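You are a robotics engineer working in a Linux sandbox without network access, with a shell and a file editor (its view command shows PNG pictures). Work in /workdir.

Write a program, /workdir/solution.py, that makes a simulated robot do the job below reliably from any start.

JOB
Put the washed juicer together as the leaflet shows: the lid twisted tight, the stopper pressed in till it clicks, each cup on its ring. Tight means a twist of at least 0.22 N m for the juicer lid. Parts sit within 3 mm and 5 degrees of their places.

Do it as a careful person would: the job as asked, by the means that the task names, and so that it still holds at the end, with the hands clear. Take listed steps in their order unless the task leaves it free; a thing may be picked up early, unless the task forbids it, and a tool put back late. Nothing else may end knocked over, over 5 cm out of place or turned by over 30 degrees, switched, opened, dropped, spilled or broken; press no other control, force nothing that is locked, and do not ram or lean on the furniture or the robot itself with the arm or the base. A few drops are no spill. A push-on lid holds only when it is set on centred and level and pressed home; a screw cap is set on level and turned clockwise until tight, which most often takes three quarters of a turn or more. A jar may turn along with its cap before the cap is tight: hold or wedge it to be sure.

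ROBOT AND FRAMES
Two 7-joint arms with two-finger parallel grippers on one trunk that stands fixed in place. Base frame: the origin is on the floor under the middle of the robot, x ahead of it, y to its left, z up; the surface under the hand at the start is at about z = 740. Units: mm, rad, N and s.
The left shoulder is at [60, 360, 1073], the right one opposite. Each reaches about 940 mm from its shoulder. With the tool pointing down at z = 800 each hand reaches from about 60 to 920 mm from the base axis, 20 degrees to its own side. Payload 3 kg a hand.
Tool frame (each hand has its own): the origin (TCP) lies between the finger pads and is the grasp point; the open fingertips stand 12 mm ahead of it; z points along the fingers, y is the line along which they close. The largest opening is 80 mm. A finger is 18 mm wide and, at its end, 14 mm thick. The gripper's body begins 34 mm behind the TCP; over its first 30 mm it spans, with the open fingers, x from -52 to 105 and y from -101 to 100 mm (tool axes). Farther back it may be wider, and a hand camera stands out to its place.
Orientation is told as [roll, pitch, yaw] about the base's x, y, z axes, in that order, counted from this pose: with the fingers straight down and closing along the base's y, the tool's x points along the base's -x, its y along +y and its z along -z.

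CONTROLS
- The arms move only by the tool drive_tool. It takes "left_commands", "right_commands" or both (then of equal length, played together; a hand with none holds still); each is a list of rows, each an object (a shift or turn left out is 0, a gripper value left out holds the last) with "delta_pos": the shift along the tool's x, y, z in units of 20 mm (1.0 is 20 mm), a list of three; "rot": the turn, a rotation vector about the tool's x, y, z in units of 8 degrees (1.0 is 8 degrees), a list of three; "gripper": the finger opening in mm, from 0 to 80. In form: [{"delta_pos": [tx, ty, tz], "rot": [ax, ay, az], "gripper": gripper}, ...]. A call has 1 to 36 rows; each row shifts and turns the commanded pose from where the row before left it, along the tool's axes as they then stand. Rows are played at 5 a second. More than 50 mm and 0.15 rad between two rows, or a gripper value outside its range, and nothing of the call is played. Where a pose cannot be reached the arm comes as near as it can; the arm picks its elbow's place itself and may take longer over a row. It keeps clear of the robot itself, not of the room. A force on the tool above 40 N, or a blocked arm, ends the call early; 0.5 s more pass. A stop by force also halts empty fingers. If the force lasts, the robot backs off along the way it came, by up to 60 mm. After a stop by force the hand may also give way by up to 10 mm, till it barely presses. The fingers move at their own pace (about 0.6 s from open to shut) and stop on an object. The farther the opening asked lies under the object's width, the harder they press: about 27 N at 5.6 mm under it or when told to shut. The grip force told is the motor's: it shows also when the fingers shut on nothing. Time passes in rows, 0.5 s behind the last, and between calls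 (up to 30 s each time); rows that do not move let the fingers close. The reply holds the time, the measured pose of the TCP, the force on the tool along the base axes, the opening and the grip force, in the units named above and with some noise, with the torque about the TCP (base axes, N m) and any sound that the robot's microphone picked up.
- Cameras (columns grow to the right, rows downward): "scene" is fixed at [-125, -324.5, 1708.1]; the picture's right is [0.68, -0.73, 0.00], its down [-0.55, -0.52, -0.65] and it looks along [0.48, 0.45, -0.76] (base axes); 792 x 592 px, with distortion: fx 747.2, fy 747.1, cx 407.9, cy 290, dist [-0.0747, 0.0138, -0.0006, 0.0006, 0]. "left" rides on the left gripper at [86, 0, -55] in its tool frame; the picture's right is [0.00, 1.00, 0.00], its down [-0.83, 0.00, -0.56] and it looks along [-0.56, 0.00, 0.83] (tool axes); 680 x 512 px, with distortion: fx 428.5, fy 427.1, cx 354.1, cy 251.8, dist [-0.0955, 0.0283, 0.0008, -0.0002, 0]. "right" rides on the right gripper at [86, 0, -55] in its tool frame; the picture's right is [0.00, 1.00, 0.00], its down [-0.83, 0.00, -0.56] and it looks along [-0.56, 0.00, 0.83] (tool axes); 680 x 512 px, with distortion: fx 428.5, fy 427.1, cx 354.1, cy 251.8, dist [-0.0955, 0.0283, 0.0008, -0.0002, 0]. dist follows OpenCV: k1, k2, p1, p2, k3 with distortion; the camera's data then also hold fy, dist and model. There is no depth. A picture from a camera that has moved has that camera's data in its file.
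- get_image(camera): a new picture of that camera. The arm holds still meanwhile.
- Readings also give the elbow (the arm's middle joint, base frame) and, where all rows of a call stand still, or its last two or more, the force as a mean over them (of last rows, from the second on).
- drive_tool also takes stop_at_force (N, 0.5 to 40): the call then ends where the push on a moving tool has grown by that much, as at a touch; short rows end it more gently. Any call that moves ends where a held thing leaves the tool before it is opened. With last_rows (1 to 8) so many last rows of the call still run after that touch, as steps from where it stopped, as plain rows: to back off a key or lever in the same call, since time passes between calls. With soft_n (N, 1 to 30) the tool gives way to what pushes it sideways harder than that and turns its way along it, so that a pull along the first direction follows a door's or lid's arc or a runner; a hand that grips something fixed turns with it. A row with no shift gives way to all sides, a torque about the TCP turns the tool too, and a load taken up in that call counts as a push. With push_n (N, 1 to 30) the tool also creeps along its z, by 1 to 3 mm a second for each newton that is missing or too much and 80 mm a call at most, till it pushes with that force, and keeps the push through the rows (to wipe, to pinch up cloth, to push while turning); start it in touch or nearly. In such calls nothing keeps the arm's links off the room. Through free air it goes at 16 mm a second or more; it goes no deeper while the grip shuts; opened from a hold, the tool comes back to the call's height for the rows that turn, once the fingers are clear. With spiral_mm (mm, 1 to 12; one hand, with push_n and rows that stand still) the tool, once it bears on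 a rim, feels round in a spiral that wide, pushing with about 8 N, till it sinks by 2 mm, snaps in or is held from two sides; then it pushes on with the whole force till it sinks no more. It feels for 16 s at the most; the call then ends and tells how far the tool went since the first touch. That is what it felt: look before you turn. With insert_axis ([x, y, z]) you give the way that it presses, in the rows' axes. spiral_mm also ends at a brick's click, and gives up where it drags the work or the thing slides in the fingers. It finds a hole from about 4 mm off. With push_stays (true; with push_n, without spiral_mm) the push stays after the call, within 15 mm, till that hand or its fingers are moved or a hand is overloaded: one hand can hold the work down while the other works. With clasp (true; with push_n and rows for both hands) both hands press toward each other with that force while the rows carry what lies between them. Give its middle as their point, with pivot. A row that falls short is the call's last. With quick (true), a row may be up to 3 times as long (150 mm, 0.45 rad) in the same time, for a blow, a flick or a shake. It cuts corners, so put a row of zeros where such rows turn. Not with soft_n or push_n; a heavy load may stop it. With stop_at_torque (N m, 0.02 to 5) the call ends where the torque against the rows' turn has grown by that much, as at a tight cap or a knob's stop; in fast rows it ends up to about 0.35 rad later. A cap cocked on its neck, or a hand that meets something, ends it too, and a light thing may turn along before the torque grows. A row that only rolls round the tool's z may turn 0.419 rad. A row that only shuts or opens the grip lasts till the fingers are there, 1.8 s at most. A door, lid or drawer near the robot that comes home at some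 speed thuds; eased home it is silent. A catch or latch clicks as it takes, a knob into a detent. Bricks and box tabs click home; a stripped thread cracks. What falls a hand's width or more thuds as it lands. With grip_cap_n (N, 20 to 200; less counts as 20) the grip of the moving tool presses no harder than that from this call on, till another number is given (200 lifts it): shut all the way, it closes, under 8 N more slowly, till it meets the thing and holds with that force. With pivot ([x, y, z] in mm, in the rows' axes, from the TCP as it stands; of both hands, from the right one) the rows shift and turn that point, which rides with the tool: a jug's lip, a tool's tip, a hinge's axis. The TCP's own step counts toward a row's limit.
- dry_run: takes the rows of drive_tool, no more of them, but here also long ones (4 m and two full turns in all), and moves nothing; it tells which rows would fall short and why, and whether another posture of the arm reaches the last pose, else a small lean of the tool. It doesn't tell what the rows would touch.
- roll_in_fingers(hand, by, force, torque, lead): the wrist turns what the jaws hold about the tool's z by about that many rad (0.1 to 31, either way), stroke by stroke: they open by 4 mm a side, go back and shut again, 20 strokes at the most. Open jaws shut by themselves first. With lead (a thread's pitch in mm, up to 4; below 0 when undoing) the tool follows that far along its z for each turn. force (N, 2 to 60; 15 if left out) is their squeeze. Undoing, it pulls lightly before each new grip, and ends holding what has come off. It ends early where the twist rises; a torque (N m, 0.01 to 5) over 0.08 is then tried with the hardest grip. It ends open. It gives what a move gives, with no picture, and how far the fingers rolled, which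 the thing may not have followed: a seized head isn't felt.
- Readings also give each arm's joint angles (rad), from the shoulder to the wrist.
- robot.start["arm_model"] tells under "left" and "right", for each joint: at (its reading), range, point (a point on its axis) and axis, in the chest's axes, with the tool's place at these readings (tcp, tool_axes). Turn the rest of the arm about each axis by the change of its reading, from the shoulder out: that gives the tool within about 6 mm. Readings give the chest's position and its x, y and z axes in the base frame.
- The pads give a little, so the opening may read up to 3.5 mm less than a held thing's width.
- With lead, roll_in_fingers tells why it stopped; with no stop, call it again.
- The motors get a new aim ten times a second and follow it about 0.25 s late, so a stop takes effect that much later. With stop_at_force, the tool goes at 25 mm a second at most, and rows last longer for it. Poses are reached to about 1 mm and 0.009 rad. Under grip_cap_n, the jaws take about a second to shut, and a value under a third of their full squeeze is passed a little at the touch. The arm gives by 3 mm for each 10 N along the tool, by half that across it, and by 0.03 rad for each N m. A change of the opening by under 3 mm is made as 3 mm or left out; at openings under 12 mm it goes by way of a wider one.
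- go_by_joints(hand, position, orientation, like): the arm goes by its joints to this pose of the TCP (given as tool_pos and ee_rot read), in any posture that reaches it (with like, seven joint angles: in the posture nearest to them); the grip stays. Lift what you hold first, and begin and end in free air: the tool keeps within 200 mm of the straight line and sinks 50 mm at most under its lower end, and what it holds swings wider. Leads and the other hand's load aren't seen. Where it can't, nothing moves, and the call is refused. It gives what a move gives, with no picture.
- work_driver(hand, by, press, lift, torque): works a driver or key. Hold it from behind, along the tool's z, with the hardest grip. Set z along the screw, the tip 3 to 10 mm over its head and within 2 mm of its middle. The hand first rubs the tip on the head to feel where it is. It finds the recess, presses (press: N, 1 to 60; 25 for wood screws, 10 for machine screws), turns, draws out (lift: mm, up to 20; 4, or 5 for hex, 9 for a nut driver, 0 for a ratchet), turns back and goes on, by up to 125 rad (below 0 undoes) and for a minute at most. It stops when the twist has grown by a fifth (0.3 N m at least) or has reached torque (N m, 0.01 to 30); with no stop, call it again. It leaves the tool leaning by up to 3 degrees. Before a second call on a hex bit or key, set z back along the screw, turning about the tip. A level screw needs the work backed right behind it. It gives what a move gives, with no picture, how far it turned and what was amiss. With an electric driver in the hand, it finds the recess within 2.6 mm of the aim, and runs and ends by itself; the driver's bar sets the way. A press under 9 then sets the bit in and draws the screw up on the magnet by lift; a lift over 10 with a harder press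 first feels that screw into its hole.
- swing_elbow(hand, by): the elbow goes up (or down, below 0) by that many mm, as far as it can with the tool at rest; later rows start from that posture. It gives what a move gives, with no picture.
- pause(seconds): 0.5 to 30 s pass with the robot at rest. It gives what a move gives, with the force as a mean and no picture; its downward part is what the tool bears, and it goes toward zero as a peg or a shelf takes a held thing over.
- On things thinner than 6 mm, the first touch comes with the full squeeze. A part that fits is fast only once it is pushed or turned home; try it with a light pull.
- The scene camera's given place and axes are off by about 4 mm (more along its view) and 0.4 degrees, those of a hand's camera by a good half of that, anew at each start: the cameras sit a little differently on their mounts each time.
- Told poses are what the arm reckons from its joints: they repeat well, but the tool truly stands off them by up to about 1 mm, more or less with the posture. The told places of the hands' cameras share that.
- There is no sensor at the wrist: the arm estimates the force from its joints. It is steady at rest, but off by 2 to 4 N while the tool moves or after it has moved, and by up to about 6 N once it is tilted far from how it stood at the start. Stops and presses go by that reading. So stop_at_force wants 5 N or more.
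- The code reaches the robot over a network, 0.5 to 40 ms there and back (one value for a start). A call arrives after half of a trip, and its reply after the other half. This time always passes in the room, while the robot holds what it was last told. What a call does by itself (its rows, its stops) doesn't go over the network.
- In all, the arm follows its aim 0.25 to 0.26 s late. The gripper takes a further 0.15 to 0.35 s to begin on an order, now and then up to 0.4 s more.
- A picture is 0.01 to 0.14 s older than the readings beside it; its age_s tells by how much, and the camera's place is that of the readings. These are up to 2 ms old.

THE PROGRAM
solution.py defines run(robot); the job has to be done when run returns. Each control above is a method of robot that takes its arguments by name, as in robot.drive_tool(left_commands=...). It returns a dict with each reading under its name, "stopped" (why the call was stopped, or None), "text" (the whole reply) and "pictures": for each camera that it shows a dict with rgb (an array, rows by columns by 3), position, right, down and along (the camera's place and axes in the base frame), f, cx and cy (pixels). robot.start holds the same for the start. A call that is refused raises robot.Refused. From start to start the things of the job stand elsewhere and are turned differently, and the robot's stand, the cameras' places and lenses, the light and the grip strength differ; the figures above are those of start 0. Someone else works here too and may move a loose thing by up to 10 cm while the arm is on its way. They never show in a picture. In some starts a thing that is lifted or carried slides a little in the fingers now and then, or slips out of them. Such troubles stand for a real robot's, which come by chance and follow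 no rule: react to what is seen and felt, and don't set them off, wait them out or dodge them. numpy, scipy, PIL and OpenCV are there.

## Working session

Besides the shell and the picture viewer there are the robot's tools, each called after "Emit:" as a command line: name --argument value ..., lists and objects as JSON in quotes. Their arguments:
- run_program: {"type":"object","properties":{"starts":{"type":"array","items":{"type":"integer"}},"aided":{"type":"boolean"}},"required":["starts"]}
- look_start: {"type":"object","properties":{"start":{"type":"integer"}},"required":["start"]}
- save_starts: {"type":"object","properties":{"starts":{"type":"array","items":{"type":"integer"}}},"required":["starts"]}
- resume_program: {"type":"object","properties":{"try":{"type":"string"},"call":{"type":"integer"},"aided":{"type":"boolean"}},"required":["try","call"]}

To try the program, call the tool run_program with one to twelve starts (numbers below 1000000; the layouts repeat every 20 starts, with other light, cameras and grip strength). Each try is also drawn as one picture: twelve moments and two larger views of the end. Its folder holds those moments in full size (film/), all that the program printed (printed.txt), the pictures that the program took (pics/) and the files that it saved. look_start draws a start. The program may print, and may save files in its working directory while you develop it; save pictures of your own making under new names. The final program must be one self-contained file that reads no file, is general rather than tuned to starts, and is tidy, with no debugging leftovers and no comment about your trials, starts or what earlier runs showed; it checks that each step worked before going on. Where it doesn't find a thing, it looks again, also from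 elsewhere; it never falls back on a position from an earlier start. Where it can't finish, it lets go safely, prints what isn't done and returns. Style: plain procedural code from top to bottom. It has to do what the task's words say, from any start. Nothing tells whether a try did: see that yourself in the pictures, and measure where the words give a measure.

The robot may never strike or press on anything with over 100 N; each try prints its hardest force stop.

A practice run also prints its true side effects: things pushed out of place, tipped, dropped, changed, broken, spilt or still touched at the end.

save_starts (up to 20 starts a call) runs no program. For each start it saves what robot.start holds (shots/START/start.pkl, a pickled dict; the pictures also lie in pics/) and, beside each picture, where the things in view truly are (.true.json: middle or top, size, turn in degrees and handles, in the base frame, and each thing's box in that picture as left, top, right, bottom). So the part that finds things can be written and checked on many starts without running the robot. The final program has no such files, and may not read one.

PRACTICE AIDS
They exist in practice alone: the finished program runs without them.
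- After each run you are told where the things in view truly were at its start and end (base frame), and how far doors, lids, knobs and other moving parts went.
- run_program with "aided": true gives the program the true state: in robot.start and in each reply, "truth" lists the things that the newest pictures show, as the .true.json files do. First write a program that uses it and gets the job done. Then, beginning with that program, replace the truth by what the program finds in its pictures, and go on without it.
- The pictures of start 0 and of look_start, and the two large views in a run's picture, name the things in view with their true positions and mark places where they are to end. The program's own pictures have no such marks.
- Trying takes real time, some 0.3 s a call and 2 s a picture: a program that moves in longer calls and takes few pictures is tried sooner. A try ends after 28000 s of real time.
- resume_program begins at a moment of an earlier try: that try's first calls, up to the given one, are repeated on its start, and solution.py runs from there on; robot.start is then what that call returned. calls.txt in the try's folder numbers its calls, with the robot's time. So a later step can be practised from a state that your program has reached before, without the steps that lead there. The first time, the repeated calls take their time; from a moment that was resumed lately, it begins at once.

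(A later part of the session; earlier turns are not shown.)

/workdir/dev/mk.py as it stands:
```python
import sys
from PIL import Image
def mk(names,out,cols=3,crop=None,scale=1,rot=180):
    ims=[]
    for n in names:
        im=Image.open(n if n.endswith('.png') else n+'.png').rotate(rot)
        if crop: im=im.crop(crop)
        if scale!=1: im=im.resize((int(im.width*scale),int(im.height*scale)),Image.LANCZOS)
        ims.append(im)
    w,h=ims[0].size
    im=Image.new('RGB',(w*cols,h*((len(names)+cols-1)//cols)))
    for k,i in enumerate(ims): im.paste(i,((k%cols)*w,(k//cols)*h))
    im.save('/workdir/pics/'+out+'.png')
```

View /workdir/pics/a.png

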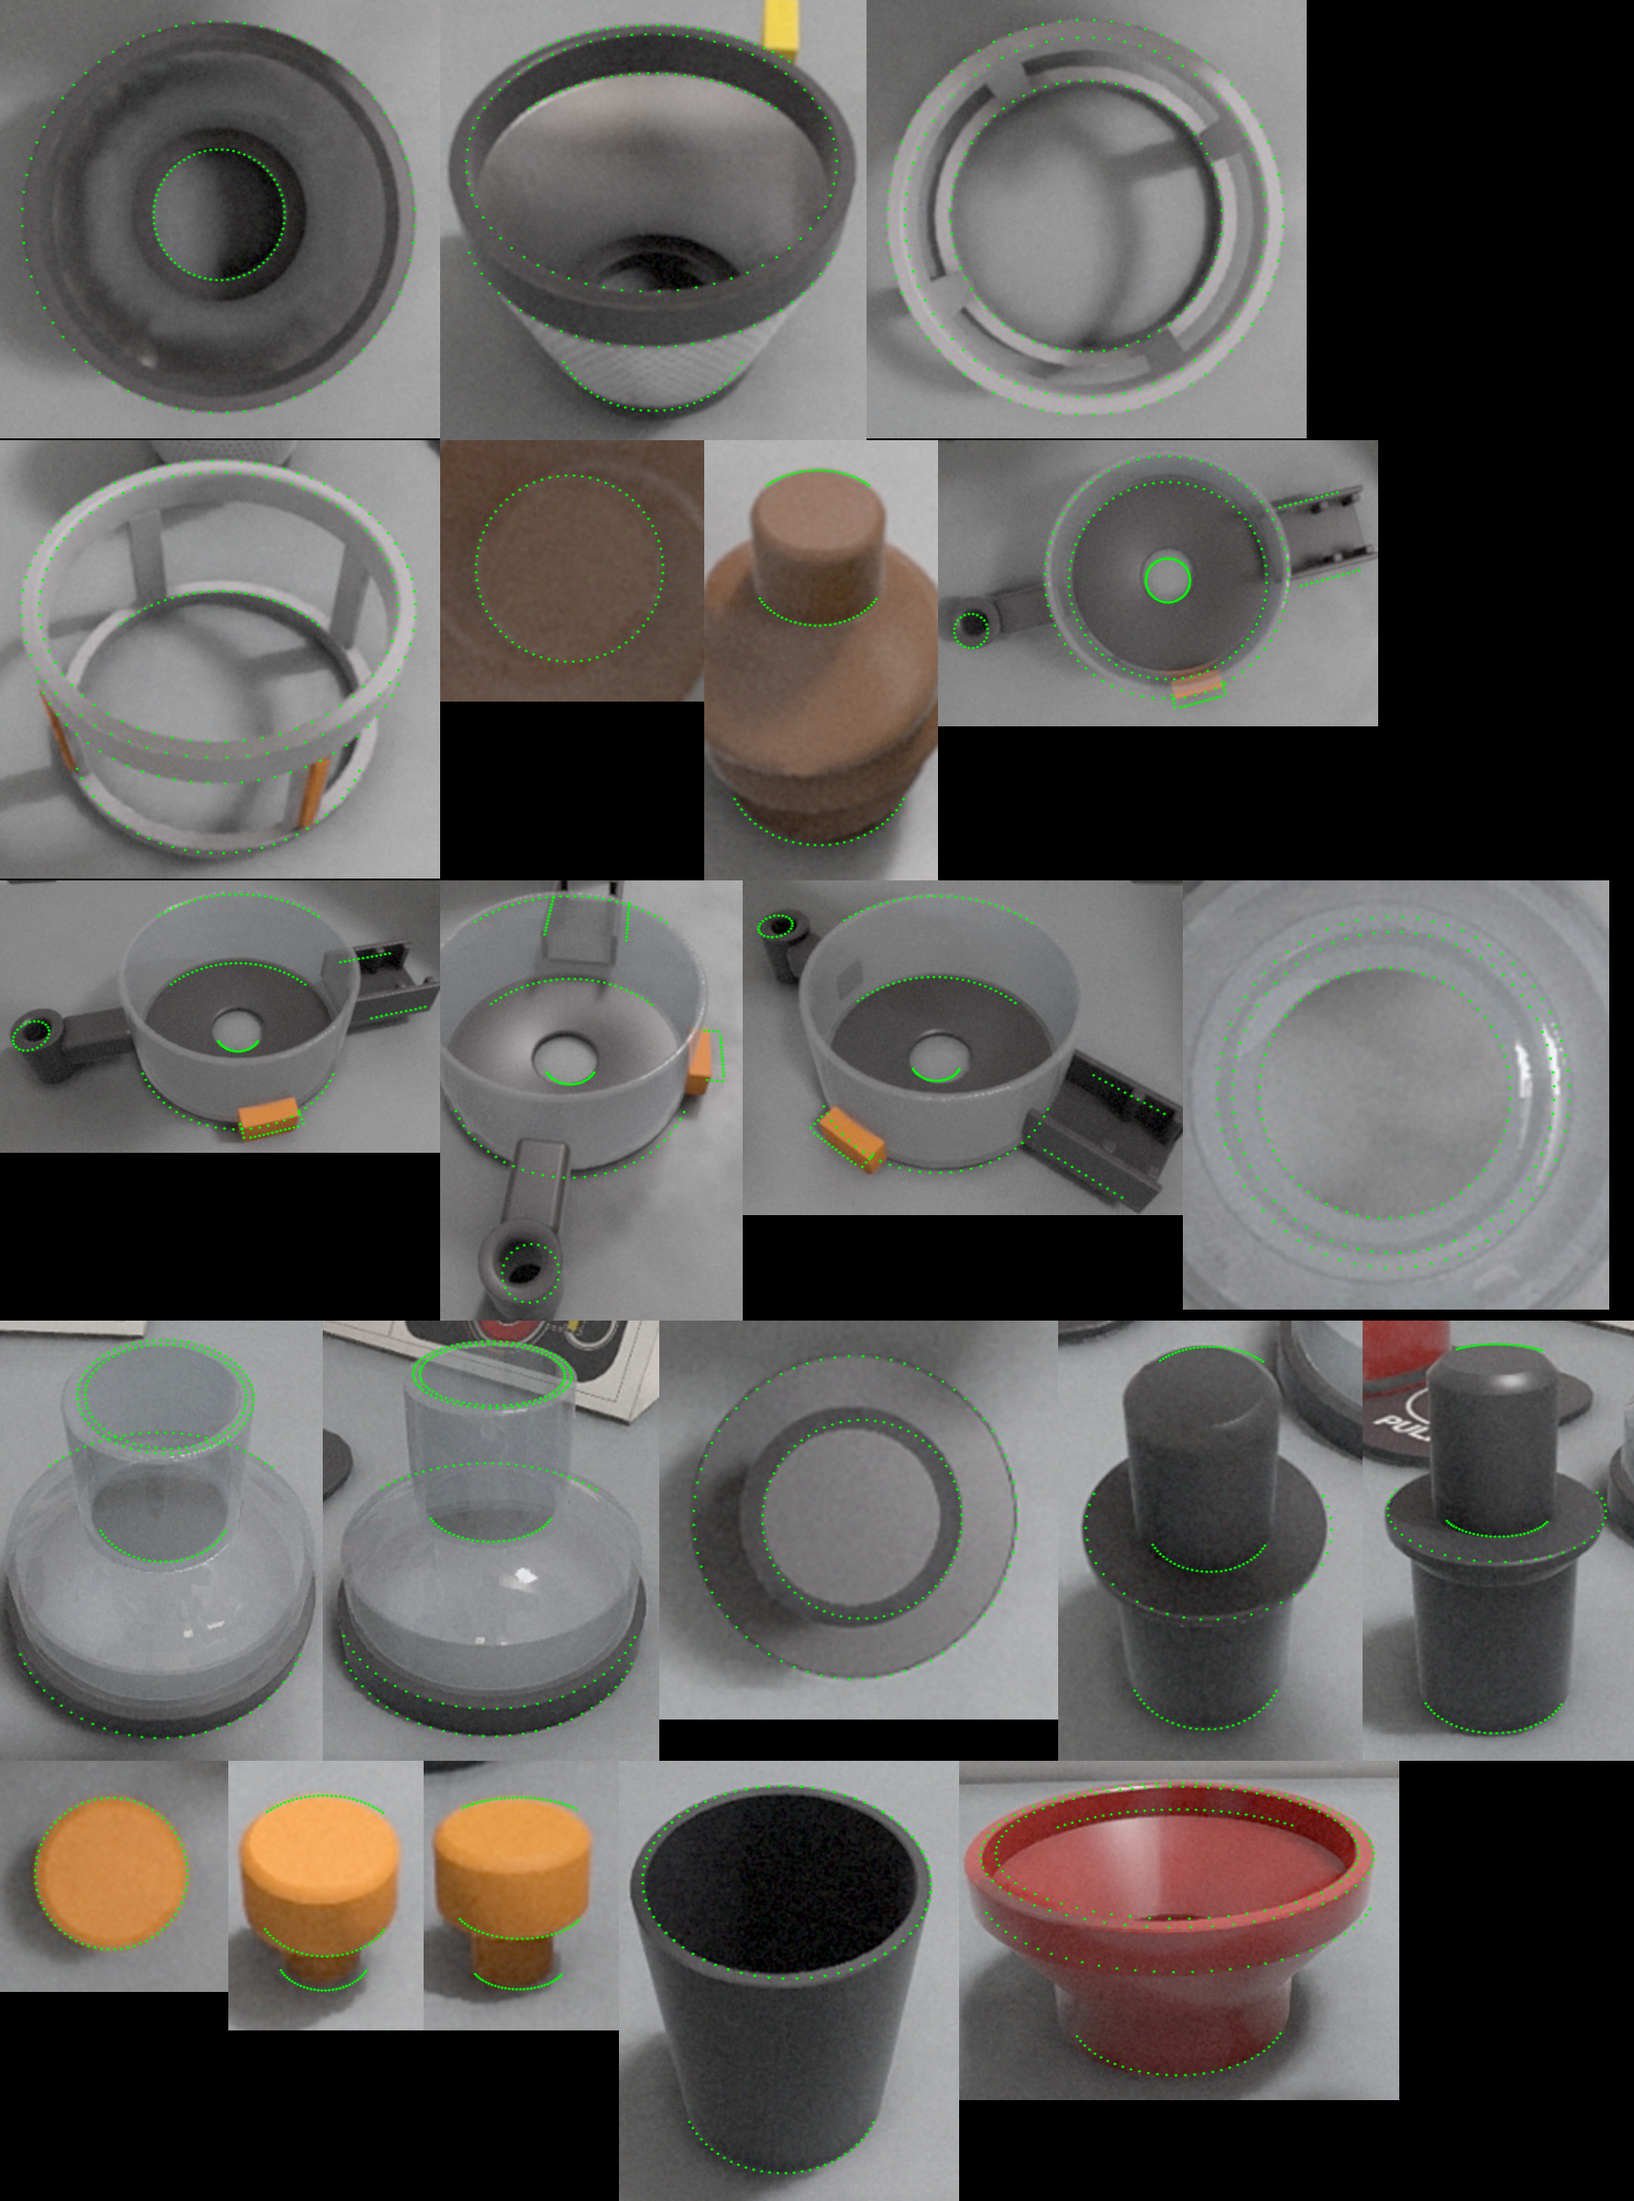

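```bash
cd /workdir; cat > dev/lib1.py <<'E'
import numpy as np, cv2, pickle
from scipy.spatial.transform import Rotation as Rot
R0 = np.diag([-1.0, 1.0, -1.0])
S = {'cmd': {}}
D = np.radians
def ori(yaw=0.0, pitch=0.0, roll=0.0):
    return Rot.from_euler('xyz', [roll, pitch, yaw]).as_matrix() @ R0
def begin(robot):
    S['robot'] = robot; S['r'] = robot.start; S['T'] = {}
    if 'left_tool_pos' not in robot.start: S['r'] = robot.pause(seconds=0.5)
    for h in ('left', 'right'): S['cmd'][h] = pose(h)
    note(robot.start)
def note(r):
    if 'left_tool_pos' in r: S['r'] = r
    for t in r.get('truth') or []: S['T'][t['name']] = t
    return r
def pose(h):
    r = S['r']
    return np.array(r[h + '_tool_pos'], float), Rot.from_euler('xyz', r[h + '_ee_rot']).as_matrix() @ R0
def rows_to(p0, Ra, p1, Rb, step=45.0, ang=0.14, grip=None):
    rv = Rot.from_matrix(Ra.T @ Rb).as_rotvec()
    n = int(max(1, np.ceil(np.linalg.norm(p1 - p0) / step), np.ceil(np.linalg.norm(rv) / ang)))
    rows = []
    R = Ra
    for i in range(n):
        row = {'delta_pos': (R.T @ (p1 - p0) / n / 20).tolist(), 'rot': (np.degrees(rv / n) / 8).tolist()}
        if grip is not None: row['gripper'] = grip
        rows.append(row)
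        R = R @ Rot.from_rotvec(rv / n).as_matrix()
    return rows
def extra(r):
    return ' | '.join(l for l in r['text'].split('\n') if not l.startswith(('time', 'left_', 'right_', 'chest', 'left joints', 'right joints', 'truth')))
def show(h, r, tag, p=None, R=None):
    p1, R1 = pose(h)
    e = '' if p is None else 'err %s %s' % (np.round(p1 - p, 1), np.round(1000 * Rot.from_matrix(R1 @ R.T).as_rotvec()).astype(int))
    print(tag, h[0], p1, e, 'F', r[h + '_ft_force'], 'T', r[h + '_wrist_torque'], 'w', r[h + '_grip_width'], r[h + '_finger_force'], 't', r['time'], extra(r))
def move(h, p, R=None, step=45.0, grip=None, ang=0.14, still=0, tag='move', **kw):
    p0, Ra = S['cmd'][h]
    if R is None: R = Ra
    p = np.array(p, float)
    rows = rows_to(p0, Ra, p, R, step, ang, grip=grip) + [{}] * still
    for i in range(0, len(rows), 36):
        r = note(S['robot'].drive_tool(**{h + '_commands': rows[i:i + 36]}, **kw))
        if r['stopped']: break
    S['cmd'][h] = (p, R)
    if r['stopped'] or 'push_n' in kw or 'soft_n' in kw or 'commanded pose' in r['text']: S['cmd'][h] = pose(h)
    show(h, r, tag, p, R)
    return r
def rel(h, d, **kw):
    return move(h, S['cmd'][h][0] + d, **kw)
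def grip(h, w, **kw):
    r = note(S['robot'].drive_tool(**{h + '_commands': [{'gripper': w}]}, **kw)); show(h, r, 'grip'); return r
def snap(cam, name):
    r = note(S['robot'].get_image(camera=cam))
    pic = r['pictures'][cam]
    cv2.imwrite(name + '.png', pic['rgb'][:, :, ::-1])
    pickle.dump({'pic': pic, 'truth': r.get('truth'), 'r': {k: v for k, v in S['r'].items() if k != 'pictures'}}, open(name + '.pkl', 'wb'))
    return pic
def truth(*names):
    for n in names: t = S['T'][n]; print('   TRUE', n, t['centre'], t['yaw'], t['tilt'], t['foot_top_z'])
def at(n): return np.array(S['T'][n]['centre'][:2] + [0.0])
CAM = np.array([86.0, 0, -55]); LOOK = np.array([-0.5618, 0, 0.8273])
Z = np.array([0, 0, 1.0])
def aim(target, dist, yaw, elev):
    R = ori(D(yaw), D(elev) - np.arctan2(0.8273, 0.5618))
    c = np.array(target, float) - dist * (R @ LOOK)
    return c - R @ CAM, R
E
cat > dev/e3.py <<'E'
def run(robot):
    begin(robot)
    M = np.array([520., 150.5, 0])
    print(robot.dry_run(left_commands=rows_to(*pose('left'), np.array([1000., 300, 900]), ori(), 400, 3)))
    print(robot.dry_run(left_commands=rows_to(*pose('left'), np.array([600., 300, 900]), ori(2.5), 400, 0.5))['text'])
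    print(robot.dry_run(left_commands=rows_to(*pose('left'), np.array([600., 300, 900]), ori(0.5), 400, 0.5))['text'])
    move('left', [450, 450, 1100], ori())
    for k, (d, yaw, el) in enumerate([(230, 0, 70), (230, 80, 70), (230, -60, 70), (200, 30, 45)]):
        move('right', *aim(M + Z * 830, d, yaw, el)); snap('right', 'mr_%d' % k)
    move('right', [500, -200, 1050], ori())
    for k, (d, yaw, el) in enumerate([(230, 0, 70), (230, 60, 70), (230, -80, 70)]):
        move('left', *aim(M + Z * 830, d, yaw, el)); snap('left', 'ml_%d' % k)
    move('left', [560, 300, 1000], ori())
    for i in range(2): rel('left', Z * 0, still=3)
    for i in range(6): rel('left', [0.5, 0, 0])
    for i in range(3): rel('left', [-0.5, 0, 0])
    for i in range(3): rel('left', [0, 0.5, 0])
    move('left', [560, 300, 950], ori(), step=10)
    move('left', [560, 300, 900], ori(), step=5)
    rel('left', Z * 50)
    B = np.array([696.5, 478., 0]); a = D(-77)
    # pinch the wall at the back side (bowl +y)
    u = np.array([-np.sin(a), np.cos(a), 0])
    move('left', B + Z * 900, ori(a)); snap('left', 'bowl_a')
    move('left', B + u * 48.5 + Z * 850, ori(a), grip=30); snap('left', 'bowl_b')
    move('left', B + u * 48.5 + Z * 780, step=20)
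    grip('left', 0); snap('left', 'bowl_c')
    rel('left', Z * 60, step=15, still=3); snap('left', 'bowl_d'); truth('juicer bowl')
    rel('left', Z * 100)
    move('left', M + [48.5, 0, 930], ori(D(-90)), still=2); snap('left', 'bowl_e'); truth('juicer bowl')
    move('right', *aim(M + Z * 890, 260, 60, 20)); snap('right', 'bowl_f')
    move('left', M + [48.5, 0, 870], step=5, stop_at_force=8); snap('right', 'bowl_g'); truth('juicer bowl')
E
cat dev/lib1.py dev/e3.py > solution.py
```

```text
(no output)
```

Emit:
run_program --starts '[0]' --aided true

```text
start 0: the program ran to its end; ended at 62 s after 53 calls; force stops 0; side effects: ju bowl is still touched; picture: runs/005_start0/film.png
truly, at the start (base frame, mm): juicer motor middle [520.0, 150.0, 803.0], turned -90.0 degrees; juicer bowl middle [694.0, 478.0, 765.0], turned -77.0 degrees; shaft seal middle [557.0, 485.0, 746.0], turned 69.0 degrees; sweeper cage middle [352.0, 377.0, 767.0], turned 120.0 degrees; juice strainer middle [473.0, 375.0, 772.0], turned 1.0 degrees; juicer auger middle [301.0, 121.0, 777.0], turned 107.0 degrees; feed hopper middle [742.0, -275.0, 762.0], turned 156.0 degrees; food pusher middle [378.0, -80.0, 784.0], turned -86.0 degrees; pulp gate middle [559.0, 338.0, 756.0], turned -96.0 degrees; juice cup middle [608.0, 638.0, 778.0], turned -71.0 degrees; pulp cup middle [446.0, -225.0, 778.0], turned 95.0 degrees; juicer lid middle [516.0, -89.0, 787.0], turned 98.0 degrees; spout stopper middle [348.0, -168.0, 752.0], turned -92.0 degrees; juicer leaflet middle [787.0, 120.0, 873.0], turned -95.0 degrees; stopper block middle [385.0, 150.0, 749.0], turned -90.0 degrees
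truly, at the end (base frame, mm): juicer motor middle [520.0, 150.0, 803.0], turned -90.0 degrees; juicer bowl middle [517.0, 153.0, 862.0], turned -92.0 degrees; shaft seal middle [557.0, 485.0, 746.0], turned 69.0 degrees; sweeper cage middle [352.0, 377.0, 767.0], turned 120.0 degrees; juice strainer middle [473.0, 375.0, 772.0], turned 1.0 degrees; juicer auger middle [301.0, 121.0, 777.0], turned 107.0 degrees; feed hopper middle [742.0, -275.0, 762.0], turned 156.0 degrees; food pusher middle [378.0, -80.0, 784.0], turned -86.0 degrees; pulp gate middle [559.0, 338.0, 756.0], turned -96.0 degrees; juice cup middle [608.0, 638.0, 778.0], turned -71.0 degrees; juicer lid middle [516.0, -89.0, 787.0], turned 98.0 degrees; spout stopper middle [348.0, -168.0, 752.0], turned -92.0 degrees; juicer leaflet middle [787.0, 120.0, 873.0], turned -95.0 degrees; stopper block middle [385.0, 150.0, 749.0], turned -90.0 degrees
.13] w 80.0 0.1 t 33.9 
move l [ 563.1  299.7 1000.3] err [ 0.6 -0.3  0.3] [ 3  0 -2] F [-1.1, 0.4, 1.5] T [-0.14, -0.16, -0.13] w 80.0 0.0 t 34.6 
move l [ 563.1  299.7 1000.3] err [ 1.1 -0.3  0.3] [ 3  0 -2] F [-1.2, 0.4, 1.5] T [-0.14, -0.15, -0.13] w 80.0 0.1 t 35.3 
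move l [ 561.4  299.8 1000.4] err [-0.1 -0.2  0.4] [ 3  0 -2] F [-0.4, 1.1, 1.4] T [-0.15, 0.07, -0.14] w 80.0 0.1 t 36.0 
move l [ 561.5  299.8 1000.4] err [ 0.  -0.7  0.4] [ 3  0 -2] F [-0.4, 1.1, 1.3] T [-0.15, 0.07, -0.14] w 80.0 0.1 t 36.8 
move l [ 561.7  301.1 1000.3] err [0.2 0.1 0.3] [ 3  0 -2] F [-0.8, 0.9, 1.2] T [-0.09, -0.06, -0.27] w 80.0 0.1 t 37.5 
move l [ 561.7  301.1 1000.4] err [ 0.2 -0.4  0.4] [ 3  0 -2] F [-0.7, 0.9, 1.2] T [-0.09, -0.05, -0.28] w 80.0 0.1 t 38.2 
move l [560.7 300.  950.7] err [0.7 0.  0.7] [ 3  0 -2] F [-1.8, 1.5, 1.8] T [-0.24, -0.24, 0.0] w 80.0 0.1 t 39.9 
move l [560.4 300.1 899.7] err [ 0.4  0.1 -0.3] [ 3  2 -2] F [-0.3, 1.0, 3.0] T [0.05, 0.13, -0.07] w 80.0 0.0 t 42.5 
move l [560.2 300.3 949.8] err [ 0.2  0.3 -0.2] [ 3  0 -2] F [0.8, 1.1, 0.3] T [0.06, 0.23, -0.1] w 80.0 0.1 t 43.4 
move l [696.6 478.6 900.5] err [0.1 0.6 0.5] [ 4  4 -4] F [0.3, 0.7, 1.2] T [-0.18, 0.04, -0.34] w 80.0 0.1 t 46.1 
move l [744.3 489.  850.3] err [0.5 0.1 0.3] [ 1 -4 -3] F [-0.4, 1.0, 1.5] T [0.06, 0.2, -0.26] w 29.4 0.0 t 47.6 
move l [744.3 489.5 780.5] err [0.5 0.6 0.5] [ 1 -4 -3] F [-0.9, 1.4, 2.1] T [0.0, -0.11, -0.17] w 29.4 0.1 t 49.0 
grip l [744.4 489.8 780.5]  F [-0.7, 1.6, 1.8] T [-0.01, 0.01, -0.18] w 3.2 26.9 t 50.1 
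move l [744.6 489.  840.4] err [0.8 0.1 0.4] [ 1 -5 -3] F [-0.7, -0.1, -0.1] T [0.13, -0.2, -0.29] w 3.2 27.4 t 52.1 
   TRUE juicer bowl [694.0, 481.0, 824.0] -81.0 1 [799.0, 850.0]
move l [744.7 489.2 939.9] err [ 0.9  0.3 -0.1] [ 2  0 -3] F [-0.2, 0.3, -1.3] T [0.15, 0.1, -0.19] w 3.2 27.1 t 53.3 
move l [569.1 150.8 929.8] err [ 0.6  0.3 -0.2] [2 3 2] F [-0.3, 1.8, -0.7] T [-0.06, -0.23, -0.27] w 3.2 27.4 t 56.0 
   TRUE juicer bowl [518.0, 154.0, 914.0] -93.0 0 [889.0, 940.0]
move r [448.   26.8 984.5] err [-0.8 -0.4 -0.2] [0 5 3] F [-0.6, 0.7, -0.7] T [-0.18, -0.14, -0.13] w 80.0 0.1 t 58.6 
move l [568.4 150.8 877.8] err [-0.1  0.3  7.8] [2 4 5] F [-1.3, 0.6, 0.7] T [-0.29, -0.11, -0.07] w 3.2 26.8 t 61.6 stopped in row 12 (left hand): the force on the tool changed by as much as was asked; the commanded pose now lies on the row's line, as far along as the tool got
   TRUE juicer bowl [517.0, 153.0, 862.0] -92.0 0 [837.0, 887.0]
```

```bash
cd /workdir; d=$(ls -d runs/* | tail -1); cut -c1-900 $d/printed.txt
```

```text
{'stopped': None, 'text': 'left hand would fall short: row 2 (row 2: the arm is stretched; short by 149.0 mm and 0.0 rad; no clear posture reaches the last pose from here)', 'left hand would fall short': 'row 2 (row 2: the arm is stretched; short by 149.0 mm and 0.0 rad; no clear posture reaches the last pose from here)', 'truth': [{'name': 'juicer motor', 'centre': [520.0, 150.0, 803.0], 'size': [280.0, 130.0, 126.0], 'yaw': -90.0, 'tilt': 0, 'foot_top_z': [740.0, 866.0]}, {'name': 'juicer bowl', 'centre': [694.0, 478.0, 765.0], 'size': [194.0, 106.0, 50.0], 'yaw': -77.0, 'tilt': 0, 'foot_top_z': [740.0, 790.0]}, {'name': 'shaft seal', 'centre': [557.0, 485.0, 746.0], 'size': [35.0, 35.0, 12.0], 'yaw': 69.0, 'tilt': 0, 'foot_top_z': [740.0, 752.0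]}, {'name': 'sweeper cage', 'centre': [352.0, 377.0, 767.0], 'size': [92.0, 92.0, 55.0], 'yaw': 120.0, 'tilt': 0, 'foot_top_z': [740.0, 795.0]
every row is in reach
every row is in reach
move l [ 449.9  449.6 1099.4] err [-0.1 -0.4 -0.6] [ 0 -2  0] F [-0.4, 1.4, 1.5] T [-0.24, 0.0, -0.17] w 80.0 0.0 t 1.2 
move r [511.5 150.1 971.6] err [ 0.3 -0.4 -0.1] [-3  1 -1] F [-0.2, 0.7, -1.1] T [-0.12, -0.09, 0.0] w 80.0 0.0 t 3.4 
move r [518.3 141.2 972. ] err [-0.2 -0.7  0.3] [0 5 6] F [0.9, 0.3, -1.8] T [-0.19, 0.25, -0.09] w 80.0 0.1 t 6.0 
move r [514.8 158.  971.9] err [-0.8 -0.1  0.2] [ 0  2 -1] F [-0.2, -0.2, -0.8] T [-0.02, -0.07, 0.03] w 80.0 0.2 t 10.3 
move r [479.7 126.6 933.7] err [ 0.1 -0.6  0.2] [ 2 -2  6] F [-0.4, 0.7, -0.3] T [-0.09, 0.06, 0.06] w 80.0 0.0 t 13.3 
move r [ 499.4 -200.9 1049.8] err [-0.6 -0.9 -0.2] [7 2 3] F [-0.1, 1.0, -1.7] T [-0.28, 0.13, -0.1] w 80.0 0.0 t 15.4 
move l [511.1 150.  971.6] err [-0.1 -0.5 -0.1] [2 3 0] F [-1.1, 1.7, 2.0] T [-0.03, -0.25, -0.17] w 80.0 0.1 t 17.6 
move l [515.8 142.6 971.5] err [ 0.2 -0.3 -0.2] [1 2 5] F [-1.3, 1.7, 0.9] T [-0.23, -0.22, 0.0] w 80.0 0.1 t 19.8 
move l [519.  159.1 972.1] err [ 0.5 -0.   0.4] [ 0  6 -2] F [-0.6, 0.0, 1.8] T [0.19, 0.01, -0.12] w 80.0 0.0 t 24.1 
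move l [ 560.1  299.8 1000.5] err [ 0.1 -0.2  0.5] [3 0 2] F [-1.0, -0.3, 2.1] T [0.17, -0.23, -0.1] w 80.0 0.0 t 26.8 
move l [ 560.2  299.7 1000.3] err [ 0.2 -0.3  0.3] [ 3  0 -2] F [-0.8, -0.1, 1.9] T [0.08, -0.18, -0.11] w 80.0 0.0 t 28.2 
move l [ 560.2  299.7 1000.3] err [ 0.2 -0.3  0.3] [ 3  0 -2] F [-0.9, -0.1, 1.9] T [0.09, -0.18, -0.11] w 80.0 0.1 t 29.5 
move l [ 560.2  299.7 1000.3] err [-0.3 -0.3  0.3] [ 3  0 -2] F [-0.8, -0.2, 1.9] T [0.09, -0.18, -0.11] w 80.0 0.1 t 30.2 
move l [ 561.5  299.8 1000.1] err [ 0.5 -0.2  0.1] [ 3  2 -2] F [-0.8, -0.1, 2.2] T [-0.11, -0.07, -0.04] w 80.0 0.1 t 30.9 
move l [ 561.3  299.8 1000.2] err [-0.2 -0.2  0.2] [ 3  0 -2] F [-0.8, -0.2, 2.3] T [-0.1, -0.06, -0.04] w 80.0 0.0 t 31.7 
move l [ 562.2  300.2 1000.3] err [0.2 0.2 0.3] [ 3  0 -2] F [-0.9, 0.0, 1.6] T [-0.1, -0.03, -0.04] w 80.0 0.0 t 32.4 
move l [ 563.1  299.7 1000.2] err [ 0.6 -0.3  0.2] [ 3  0 -2] F [-1.1, 0.4, 1.5] T [-0.14, -0.16, -0.13] w 80.0 0.0 t 33.1 
move l [ 563.   299.7 1000.3] err [ 0.  -0.3  0.3] [ 3  0 -2] F [-1.2, 0.4, 1.5] T [-0.14, -0.16, -0.13] w 80.0 0.1 t 33.9 
move l [ 563.1  299.7 1000.3] err [ 0.6 -0.3  0.3] [ 3  0 -2] F [-1.1, 0.4, 1.5] T [-0.14, -0.16, -0.13] w 80.0 0.0 t 34.6 
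move l [ 563.1  299.7 1000.3] err [ 1.1 -0.3  0.3] [ 3  0 -2] F [-1.2, 0.4, 1.5] T [-0.14, -0.15, -0.13] w 80.0 0.1 t 35.3 
move l [ 561.4  299.8 1000.4] err [-0.1 -0.2  0.4] [ 3  0 -2] F [-0.4, 1.1, 1.4] T [-0.15, 0.07, -0.14] w 80.0 0.1 t 36.0 
move l [ 561.5  299.8 1000.4] err [ 0.  -0.7  0.4] [ 3  0 -2] F [-0.4, 1.1, 1.3] T [-0.15, 0.07, -0.14] w 80.0 0.1 t 36.8 
move l [ 561.7  301.1 1000.3] err [0.2 0.1 0.3] [ 3  0 -2] F [-0.8, 0.9, 1.2] T [-0.09, -0.06, -0.27] w 80.0 0.1 t 37.5 
move l [ 561.7  301.1 1000.4] err [ 0.2 -0.4  0.4] [ 3  0 -2] F [-0.7, 0.9, 1.2] T [-0.09, -0.05, -0.28] w 80.0 0.1 t 38.2 
move l [560.7 300.  950.7] err [0.7 0.  0.7] [ 3  0 -2] F [-1.8, 1.5, 1.8] T [-0.24, -0.24, 0.0] w 80.0 0.1 t 39.9 
move l [560.4 300.1 899.7] err [ 0.4  0.1 -0.3] [ 3  2 -2] F [-0.3, 1.0, 3.0] T [0.05, 0.13, -0.07] w 80.0 0.0 t 42.5 
move l [560.2 300.3 949.8] err [ 0.2  0.3 -0.2] [ 3  0 -2] F [0.8, 1.1, 0.3] T [0.06, 0.23, -0.1] w 80.0 0.1 t 43.4 
move l [696.6 478.6 900.5] err [0.1 0.6 0.5] [ 4  4 -4] F [0.3, 0.7, 1.2] T [-0.18, 0.04, -0.34] w 80.0 0.1 t 46.1 
move l [744.3 489.  850.3] err [0.5 0.1 0.3] [ 1 -4 -3] F [-0.4, 1.0, 1.5] T [0.06, 0.2, -0.26] w 29.4 0.0 t 47.6 
move l [744.3 489.5 780.5] err [0.5 0.6 0.5] [ 1 -4 -3] F [-0.9, 1.4, 2.1] T [0.0, -0.11, -0.17] w 29.4 0.1 t 49.0 
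grip l [744.4 489.8 780.5]  F [-0.7, 1.6, 1.8] T [-0.01, 0.01, -0.18] w 3.2 26.9 t 50.1 
move l [744.6 489.  840.4] err [0.8 0.1 0.4] [ 1 -5 -3] F [-0.7, -0.1, -0.1] T [0.13, -0.2, -0.29] w 3.2 27.4 t 52.1 
   TRUE juicer bowl [694.0, 481.0, 824.0] -81.0 1 [799.0, 850.0]
move l [744.7 489.2 939.9] err [ 0.9  0.3 -0.1] [ 2  0 -3] F [-0.2, 0.3, -1.3] T [0.15, 0.1, -0.19] w 3.2 27.1 t 53.3 
move l [569.1 150.8 929.8] err [ 0.6  0.3 -0.2] [2 3 2] F [-0.3, 1.8, -0.7] T [-0.06, -0.23, -0.27] w 3.2 27.4 t 56.0 
   TRUE juicer bowl [518.0, 154.0, 914.0] -93.0 0 [889.0, 940.0]
move r [448.   26.8 984.5] err [-0.8 -0.4 -0.2] [0 5 3] F [-0.6, 0.7, -0.7] T [-0.18, -0.14, -0.13] w 80.0 0.1 t 58.6 
move l [568.4 150.8 877.8] err [-0.1  0.3  7.8] [2 4 5] F [-1.3, 0.6, 0.7] T [-0.29, -0.11, -0.07] w 3.2 26.8 t 61.6 stopped in row 12 (left hand): the force on the tool changed by as much as was asked; the commanded pose now lies on the row's line, as far along as the tool got
   TRUE juicer bowl [517.0, 153.0, 862.0] -92.0 0 [837.0, 887.0]
```

```bash
cd /workdir/runs/005_start0; PYTHONPATH=/workdir/dev python3 -c "
from mk import mk
mk(['bowl_a','bowl_b','bowl_c','bowl_e','bowl_f','bowl_g'],'a',3,scale=0.9)
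"
```

```text
(no output)
```

View /workdir/pics/a.png

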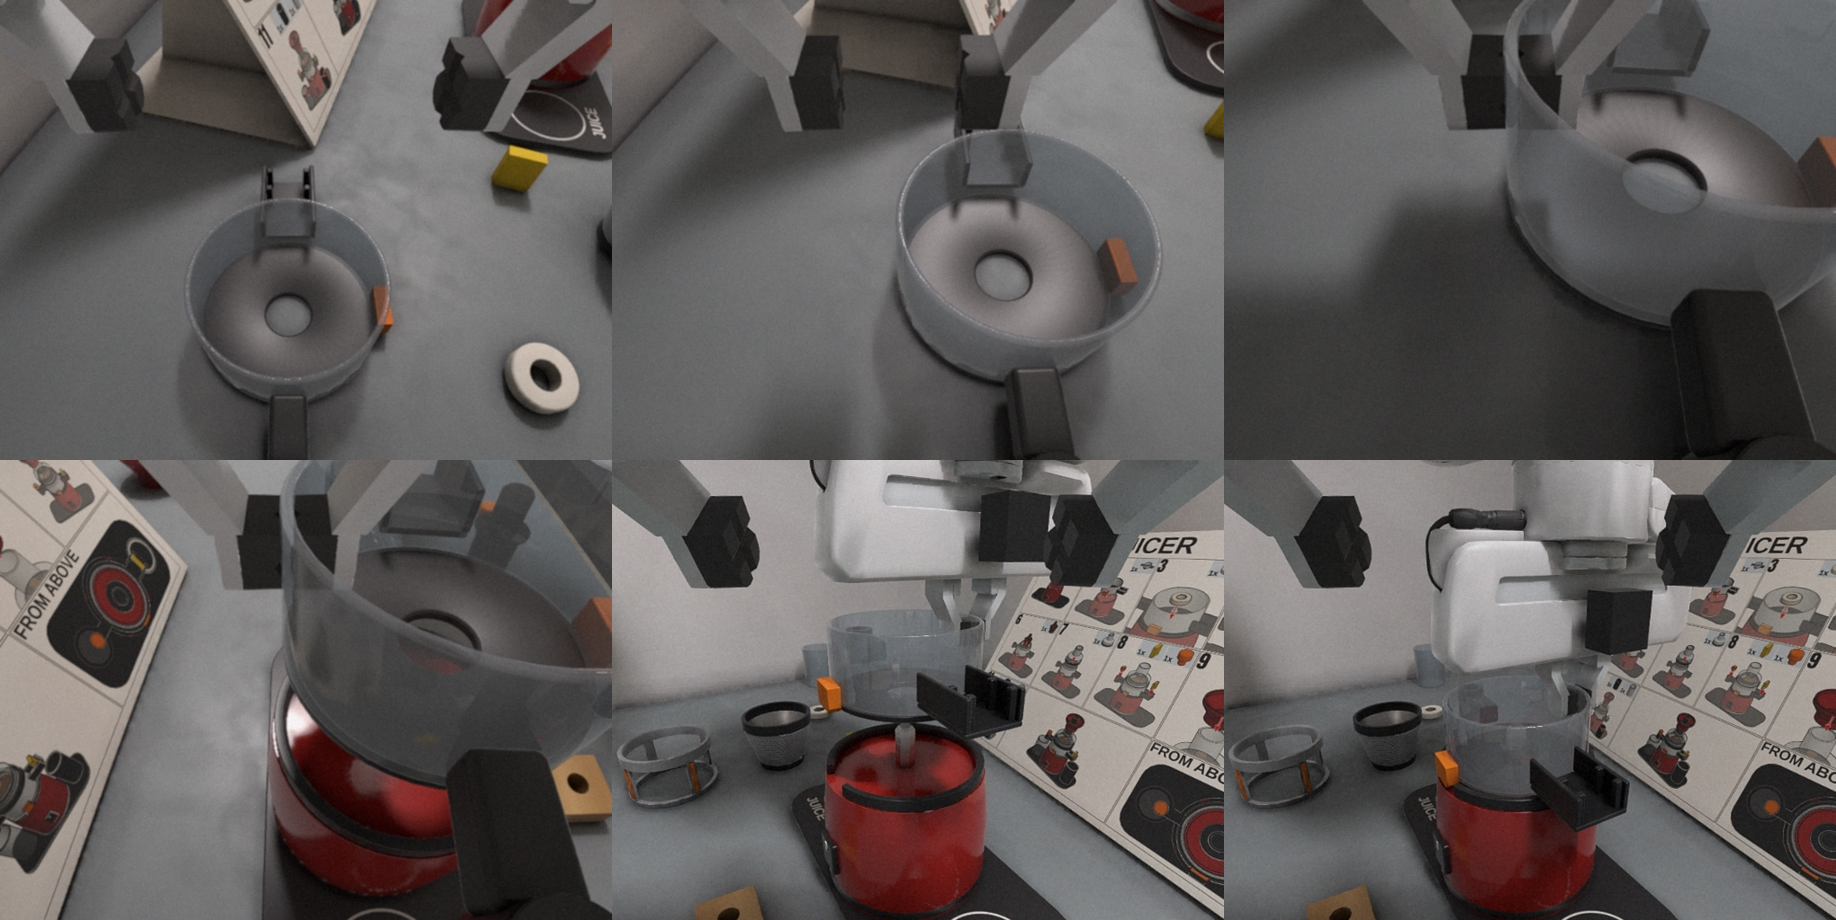

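```bash
cd /workdir; cat >> dev/lib1.py <<'E'
def fetch(h, watch, name, tag, off, tcp, yaw, w, M, zc, cap=None):
    """pick by truth, carry over M to height zc of TCP, correct by truth"""
    R = ori(D(yaw)); u = R[:, 1]
    p = S['cmd'][h][0]
    move(h, [p[0], p[1], max(p[2], 1000)])
    P = at(name)
    move(h, P + u * off + Z * 1000, R, grip=w)
    move(h, P + u * off + Z * (740 + tcp + 45)); snap(h, tag + '_a'); truth(name)
    P = at(name)
    move(h, P + u * off + Z * (740 + tcp + 20))
    move(h, P + u * off + Z * (740 + tcp), step=10)
    grip(h, 0)
    rel(h, Z * 40, step=15); snap(h, tag + '_b'); truth(name)
    p = S['cmd'][h][0]
    move(h, [p[0], p[1], zc + 20])
    move(h, M + u * off + Z * (zc + 20))
    move(h, M + u * off + Z * zc); snap(h, tag + '_c'); truth(name)
    rel(h, M - at(name)); snap(watch, tag + '_d'); truth(name)
E
cat > dev/e4.py <<'E'
def run(robot):
    begin(robot)
    M = np.array([520.2, 150.3, 0])
    rel('left', -Z * 3, step=1, stop_at_force=8)
    grip('left', 14); rel('left', Z * 80); snap('left', 'bowl_h'); truth('juicer bowl')
    move('right', *aim(M + Z * 900, 230, 70, 12)); snap('right', 'finger_0')
    fetch('left', 'right', 'shaft seal', 'seal', 0, 17, 0, 55, M, 905)
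    rel('left', -Z * 55, step=5, stop_at_force=6); snap('right', 'seal_e'); truth('shaft seal')
    grip('left', 41); rel('left', Z * 70, step=15); snap('left', 'seal_f'); truth('shaft seal', 'juicer bowl')
    fetch('left', 'right', 'sweeper cage', 'cage', 43.5, 55 + 5, 0, 25, M, 965)
    rel('left', -Z * 72, step=5, stop_at_force=6); snap('right', 'cage_e'); truth('sweeper cage')
    grip('left', 14); rel('left', Z * 70, step=15); snap('left', 'cage_f'); truth('sweeper cage', 'juicer bowl')
    fetch('left', 'right', 'juice strainer', 'str', 37.5, 64 + 4, 0, 25, M, 975)
    rel('left', -Z * 75, step=5, stop_at_force=6); snap('right', 'str_e'); truth('juice strainer')
    grip('left', 14); rel('left', Z * 70, step=15); snap('left', 'str_f'); truth('juice strainer', 'juicer bowl')
    fetch('left', 'right', 'juicer auger', 'aug', 0, 74 - 2, -20, 45, M, 990)
    rel('left', -Z * 85, step=5, stop_at_force=6); snap('right', 'aug_e'); truth('juicer auger')
E
cat dev/lib1.py dev/e4.py > solution.py
```

```text
(no output)
```

Emit:
resume_program --try "005_start0" --call 53 --aided true

```text
start 0: the program ran to its end; ended at 142 s after 83 calls; force stops 0; side effects: ju auger is still touched; picture: runs/006_start0/film.png
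truly, at the start (base frame, mm): juicer motor middle [520.0, 150.0, 803.0], turned -90.0 degrees; juicer bowl middle [694.0, 478.0, 765.0], turned -77.0 degrees; shaft seal middle [557.0, 485.0, 746.0], turned 69.0 degrees; sweeper cage middle [352.0, 377.0, 767.0], turned 120.0 degrees; juice strainer middle [473.0, 375.0, 772.0], turned 1.0 degrees; juicer auger middle [301.0, 121.0, 777.0], turned 107.0 degrees; feed hopper middle [742.0, -275.0, 762.0], turned 156.0 degrees; food pusher middle [378.0, -80.0, 784.0], turned -86.0 degrees; pulp gate middle [559.0, 338.0, 756.0], turned -96.0 degrees; juice cup middle [608.0, 638.0, 778.0], turned -71.0 degrees; pulp cup middle [446.0, -225.0, 778.0], turned 95.0 degrees; juicer lid middle [516.0, -89.0, 787.0], turned 98.0 degrees; spout stopper middle [348.0, -168.0, 752.0], turned -92.0 degrees; juicer leaflet middle [787.0, 120.0, 873.0], turned -95.0 degrees; stopper block middle [385.0, 150.0, 749.0], turned -90.0 degrees
truly, at the end (base frame, mm): juicer motor middle [520.0, 150.0, 803.0], turned -90.0 degrees; juicer bowl middle [517.0, 153.0, 860.0], turned -92.0 degrees; shaft seal middle [521.0, 150.0, 842.0], turned 72.0 degrees; sweeper cage middle [520.0, 150.0, 866.0], turned 117.0 degrees; juice strainer middle [521.0, 150.0, 871.0], turned 0.0 degrees; juicer auger middle [520.0, 150.0, 899.0], turned 107.0 degrees; feed hopper middle [742.0, -275.0, 762.0], turned 156.0 degrees; pulp gate middle [559.0, 338.0, 756.0], turned -96.0 degrees; juice cup middle [608.0, 638.0, 778.0], turned -71.0 degrees; juicer lid middle [516.0, -89.0, 787.0], turned 98.0 degrees; stopper block middle [385.0, 150.0, 749.0], turned -90.0 degrees; juicer leaflet middle [787.0, 120.0, 873.0], turned -95.0 degrees
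6.4 t 122.8 stopped in row 15 (left hand): the force on the tool changed by as much as was asked; the commanded pose now lies on the row's line, as far along as the tool got
   TRUE juice strainer [521.0, 150.0, 871.0] 0.0 0 [839.0, 903.0]
grip l [520.7 187.8 906.6]  F [-0.7, 1.8, 2.6] T [-0.07, -0.11, -0.15] w 14.1 0.1 t 124.0 
move l [520.8 188.  976.1] err [ 0.1  0.2 -0.6] [0 0 0] F [-0.6, 1.5, 0.4] T [-0.06, -0.05, -0.14] w 14.1 0.0 t 125.5 
   TRUE juice strainer [521.0, 150.0, 871.0] 0.0 0 [839.0, 903.0]
   TRUE juicer bowl [517.0, 153.0, 860.0] -92.0 0 [835.0, 885.0]
move l [521.  188.  999.6] err [ 0.3  0.2 -0.4] [ 0 -2  2] F [-0.5, 1.8, 2.0] T [0.14, -0.06, -0.2] w 14.1 0.0 t 126.3 
move l [ 301.1  121.4 1000.1] err [0.1 0.4 0.1] [ 1 -4  5] F [0.7, 1.8, 1.4] T [-0.25, 0.23, -0.06] w 45.1 0.1 t 128.0 
move l [300.7 120.8 857. ] err [-0.3 -0.2  0. ] [3 1 5] F [0.2, 1.1, 1.7] T [0.03, 0.09, -0.11] w 45.1 0.0 t 129.5 
   TRUE juicer auger [301.0, 121.0, 777.0] 107.0 0 [740.0, 814.0]
move l [301.2 119.7 832.5] err [ 0.2 -1.3  0.5] [ 3 -1  5] F [-1.1, 2.3, 1.3] T [-0.14, -0.15, -0.25] w 45.1 0.1 t 130.3 
move l [301.3 120.  811.9] err [ 0.3 -1.  -0.1] [ 2 -1  5] F [-0.7, 1.4, 2.0] T [-0.13, -0.14, -0.23] w 45.1 0.0 t 131.2 
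grip l [301.2 120.  812. ]  F [-0.9, 1.2, 2.0] T [-0.1, -0.17, -0.25] w 21.4 27.1 t 132.4 
move l [301.3 120.6 852. ] err [ 0.3 -0.4  0. ] [3 1 7] F [-0.4, 1.6, -0.3] T [-0.06, 0.01, -0.27] w 21.4 26.4 t 133.5 
   TRUE juicer auger [301.0, 121.0, 817.0] 107.0 0 [780.0, 854.0]
move l [ 300.3  121.2 1010.2] err [-0.7  0.2  0.2] [ 2 -1  7] F [0.0, 0.7, 0.1] T [-0.16, 0.11, -0.13] w 21.4 26.7 t 134.9 
move l [ 520.6  151.1 1009.9] err [ 0.4  0.8 -0.1] [-2  1  5] F [-0.2, 1.3, 1.4] T [0.06, -0.02, -0.3] w 21.4 26.9 t 136.8 
move l [519.7 150.1 990.1] err [-0.5 -0.2  0.1] [-3 -1  5] F [-0.6, 1.4, 0.7] T [-0.07, -0.04, -0.15] w 21.4 27.3 t 137.6 
   TRUE juicer auger [519.0, 150.0, 955.0] 107.0 0 [918.0, 992.0]
move l [521.8 150.9 989.6] err [ 0.4  0.3 -0.4] [-3 -1  5] F [-1.1, 0.7, 0.2] T [-0.07, -0.01, -0.13] w 21.4 27.8 t 138.3 
   TRUE juicer auger [521.0, 151.0, 955.0] 107.0 0 [918.0, 992.0]
move l [521.2 150.  933.5] err [-0.2 -0.6 28.5] [-3 -3  5] F [-1.1, 2.5, 2.9] T [-0.32, -0.09, -0.16] w 21.4 27.0 t 141.6 stopped in row 13 (left hand): the force on the tool changed by as much as was asked; the commanded pose now lies on the row's line, as far along as the tool got
   TRUE juicer auger [520.0, 150.0, 899.0] 107.0 1 [861.0, 936.0]
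```

```bash
cd /workdir; d=$(ls -d runs/* | tail -1); echo $d; grep -v '^move.* t [0-9.]* $' $d/printed.txt | cut -c1-190
```

```text
runs/006_start0
grip l [568.7 151.2 875.4]  F [-1.1, 1.3, 2.9] T [-0.15, -0.2, -0.35] w 14.1 0.0 t 63.9 
   TRUE juicer bowl [517.0, 153.0, 860.0] -92.0 0 [835.0, 885.0]
   TRUE shaft seal [557.0, 485.0, 746.0] 69.0 0 [740.0, 752.0]
grip l [559.6 484.8 757.4]  F [-0.5, 2.1, 1.6] T [-0.27, 0.04, -0.22] w 27.2 27.1 t 74.8 
   TRUE shaft seal [557.0, 485.0, 786.0] 68.0 0 [780.0, 793.0]
   TRUE shaft seal [518.0, 150.0, 895.0] 68.0 0 [888.0, 901.0]
   TRUE shaft seal [521.0, 151.0, 895.0] 68.0 0 [888.0, 901.0]
move l [523.4 150.7 878.9] err [ 1.   0.1 28.9] [-2 -4 -7] F [0.3, 0.2, 1.3] T [0.03, -0.05, -0.13] w 33.6 27.6 t 82.9 stopped in row 7 (left hand): the force on the tool changed by as much 
   TRUE shaft seal [521.0, 151.0, 868.0] 68.0 0 [862.0, 874.0]
grip l [522.9 151.2 879.1]  F [0.8, 0.1, 1.5] T [0.1, 0.03, -0.2] w 41.0 0.1 t 84.4 
   TRUE shaft seal [520.0, 150.0, 842.0] 72.0 0 [835.0, 848.0]
   TRUE juicer bowl [517.0, 153.0, 860.0] -92.0 0 [835.0, 885.0]
   TRUE sweeper cage [352.0, 377.0, 767.0] 120.0 0 [740.0, 795.0]
grip l [350.8 420.6 800.7]  F [-1.5, 1.4, 2.9] T [-0.03, -0.14, -0.06] w 4.2 27.9 t 93.8 
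   TRUE sweeper cage [351.0, 378.0, 807.0] 117.0 0 [779.0, 834.0]
   TRUE sweeper cage [520.0, 152.0, 931.0] 117.0 1 [903.0, 960.0]
   TRUE sweeper cage [520.0, 150.0, 931.0] 117.0 1 [903.0, 959.0]
move l [520.2 191.7 899.8] err [-0.2 -0.4  6.8] [2 0 0] F [-0.2, 0.4, 3.0] T [0.15, 0.03, -0.1] w 3.8 27.4 t 103.8 stopped in row 15 (left hand): the force on the tool changed by as much as 
   TRUE sweeper cage [520.0, 149.0, 867.0] 117.0 0 [839.0, 894.0]
grip l [520.2 191.7 899.8]  F [0.1, 0.4, 1.9] T [0.15, 0.07, -0.1] w 14.1 0.0 t 105.0 
   TRUE sweeper cage [520.0, 149.0, 866.0] 117.0 0 [839.0, 894.0]
   TRUE juicer bowl [517.0, 153.0, 860.0] -92.0 0 [835.0, 885.0]
   TRUE juice strainer [473.0, 375.0, 772.0] 1.0 0 [740.0, 804.0]
grip l [472.1 412.8 807.2]  F [0.1, 2.3, 2.7] T [-0.4, -0.01, -0.16] w 3.2 27.2 t 113.4 
   TRUE juice strainer [472.0, 375.0, 811.0] 0.0 0 [779.0, 844.0]
   TRUE juice strainer [520.0, 151.0, 939.0] 0.0 0 [907.0, 971.0]
   TRUE juice strainer [521.0, 150.0, 939.0] 0.0 0 [907.0, 971.0]
move l [520.7 187.8 906.7] err [0.3 0.7 6.7] [0 2 0] F [-0.7, 1.7, 2.8] T [-0.08, -0.11, -0.16] w 2.9 26.4 t 122.8 stopped in row 15 (left hand): the force on the tool changed by as much as 
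   TRUE juice strainer [521.0, 150.0, 871.0] 0.0 0 [839.0, 903.0]
grip l [520.7 187.8 906.6]  F [-0.7, 1.8, 2.6] T [-0.07, -0.11, -0.15] w 14.1 0.1 t 124.0 
   TRUE juice strainer [521.0, 150.0, 871.0] 0.0 0 [839.0, 903.0]
   TRUE juicer bowl [517.0, 153.0, 860.0] -92.0 0 [835.0, 885.0]
   TRUE juicer auger [301.0, 121.0, 777.0] 107.0 0 [740.0, 814.0]
grip l [301.2 120.  812. ]  F [-0.9, 1.2, 2.0] T [-0.1, -0.17, -0.25] w 21.4 27.1 t 132.4 
   TRUE juicer auger [301.0, 121.0, 817.0] 107.0 0 [780.0, 854.0]
   TRUE juicer auger [519.0, 150.0, 955.0] 107.0 0 [918.0, 992.0]
   TRUE juicer auger [521.0, 151.0, 955.0] 107.0 0 [918.0, 992.0]
move l [521.2 150.  933.5] err [-0.2 -0.6 28.5] [-3 -3  5] F [-1.1, 2.5, 2.9] T [-0.32, -0.09, -0.16] w 21.4 27.0 t 141.6 stopped in row 13 (left hand): the force on the tool changed by as m
   TRUE juicer auger [520.0, 150.0, 899.0] 107.0 1 [861.0, 936.0]
```

```bash
cd /workdir/runs/006_start0; PYTHONPATH=/workdir/dev python3 -c "
from mk import mk
mk(['finger_0','seal_b','seal_d','seal_f','cage_b','cage_c','cage_e','cage_f','str_c','str_f','aug_c','aug_e'],'a',4,scale=0.72)
"; tail -3 calls.txt
```

```text
134 138.4 s get_image
135 141.6 s drive_tool
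136 141.6 s get_image
```

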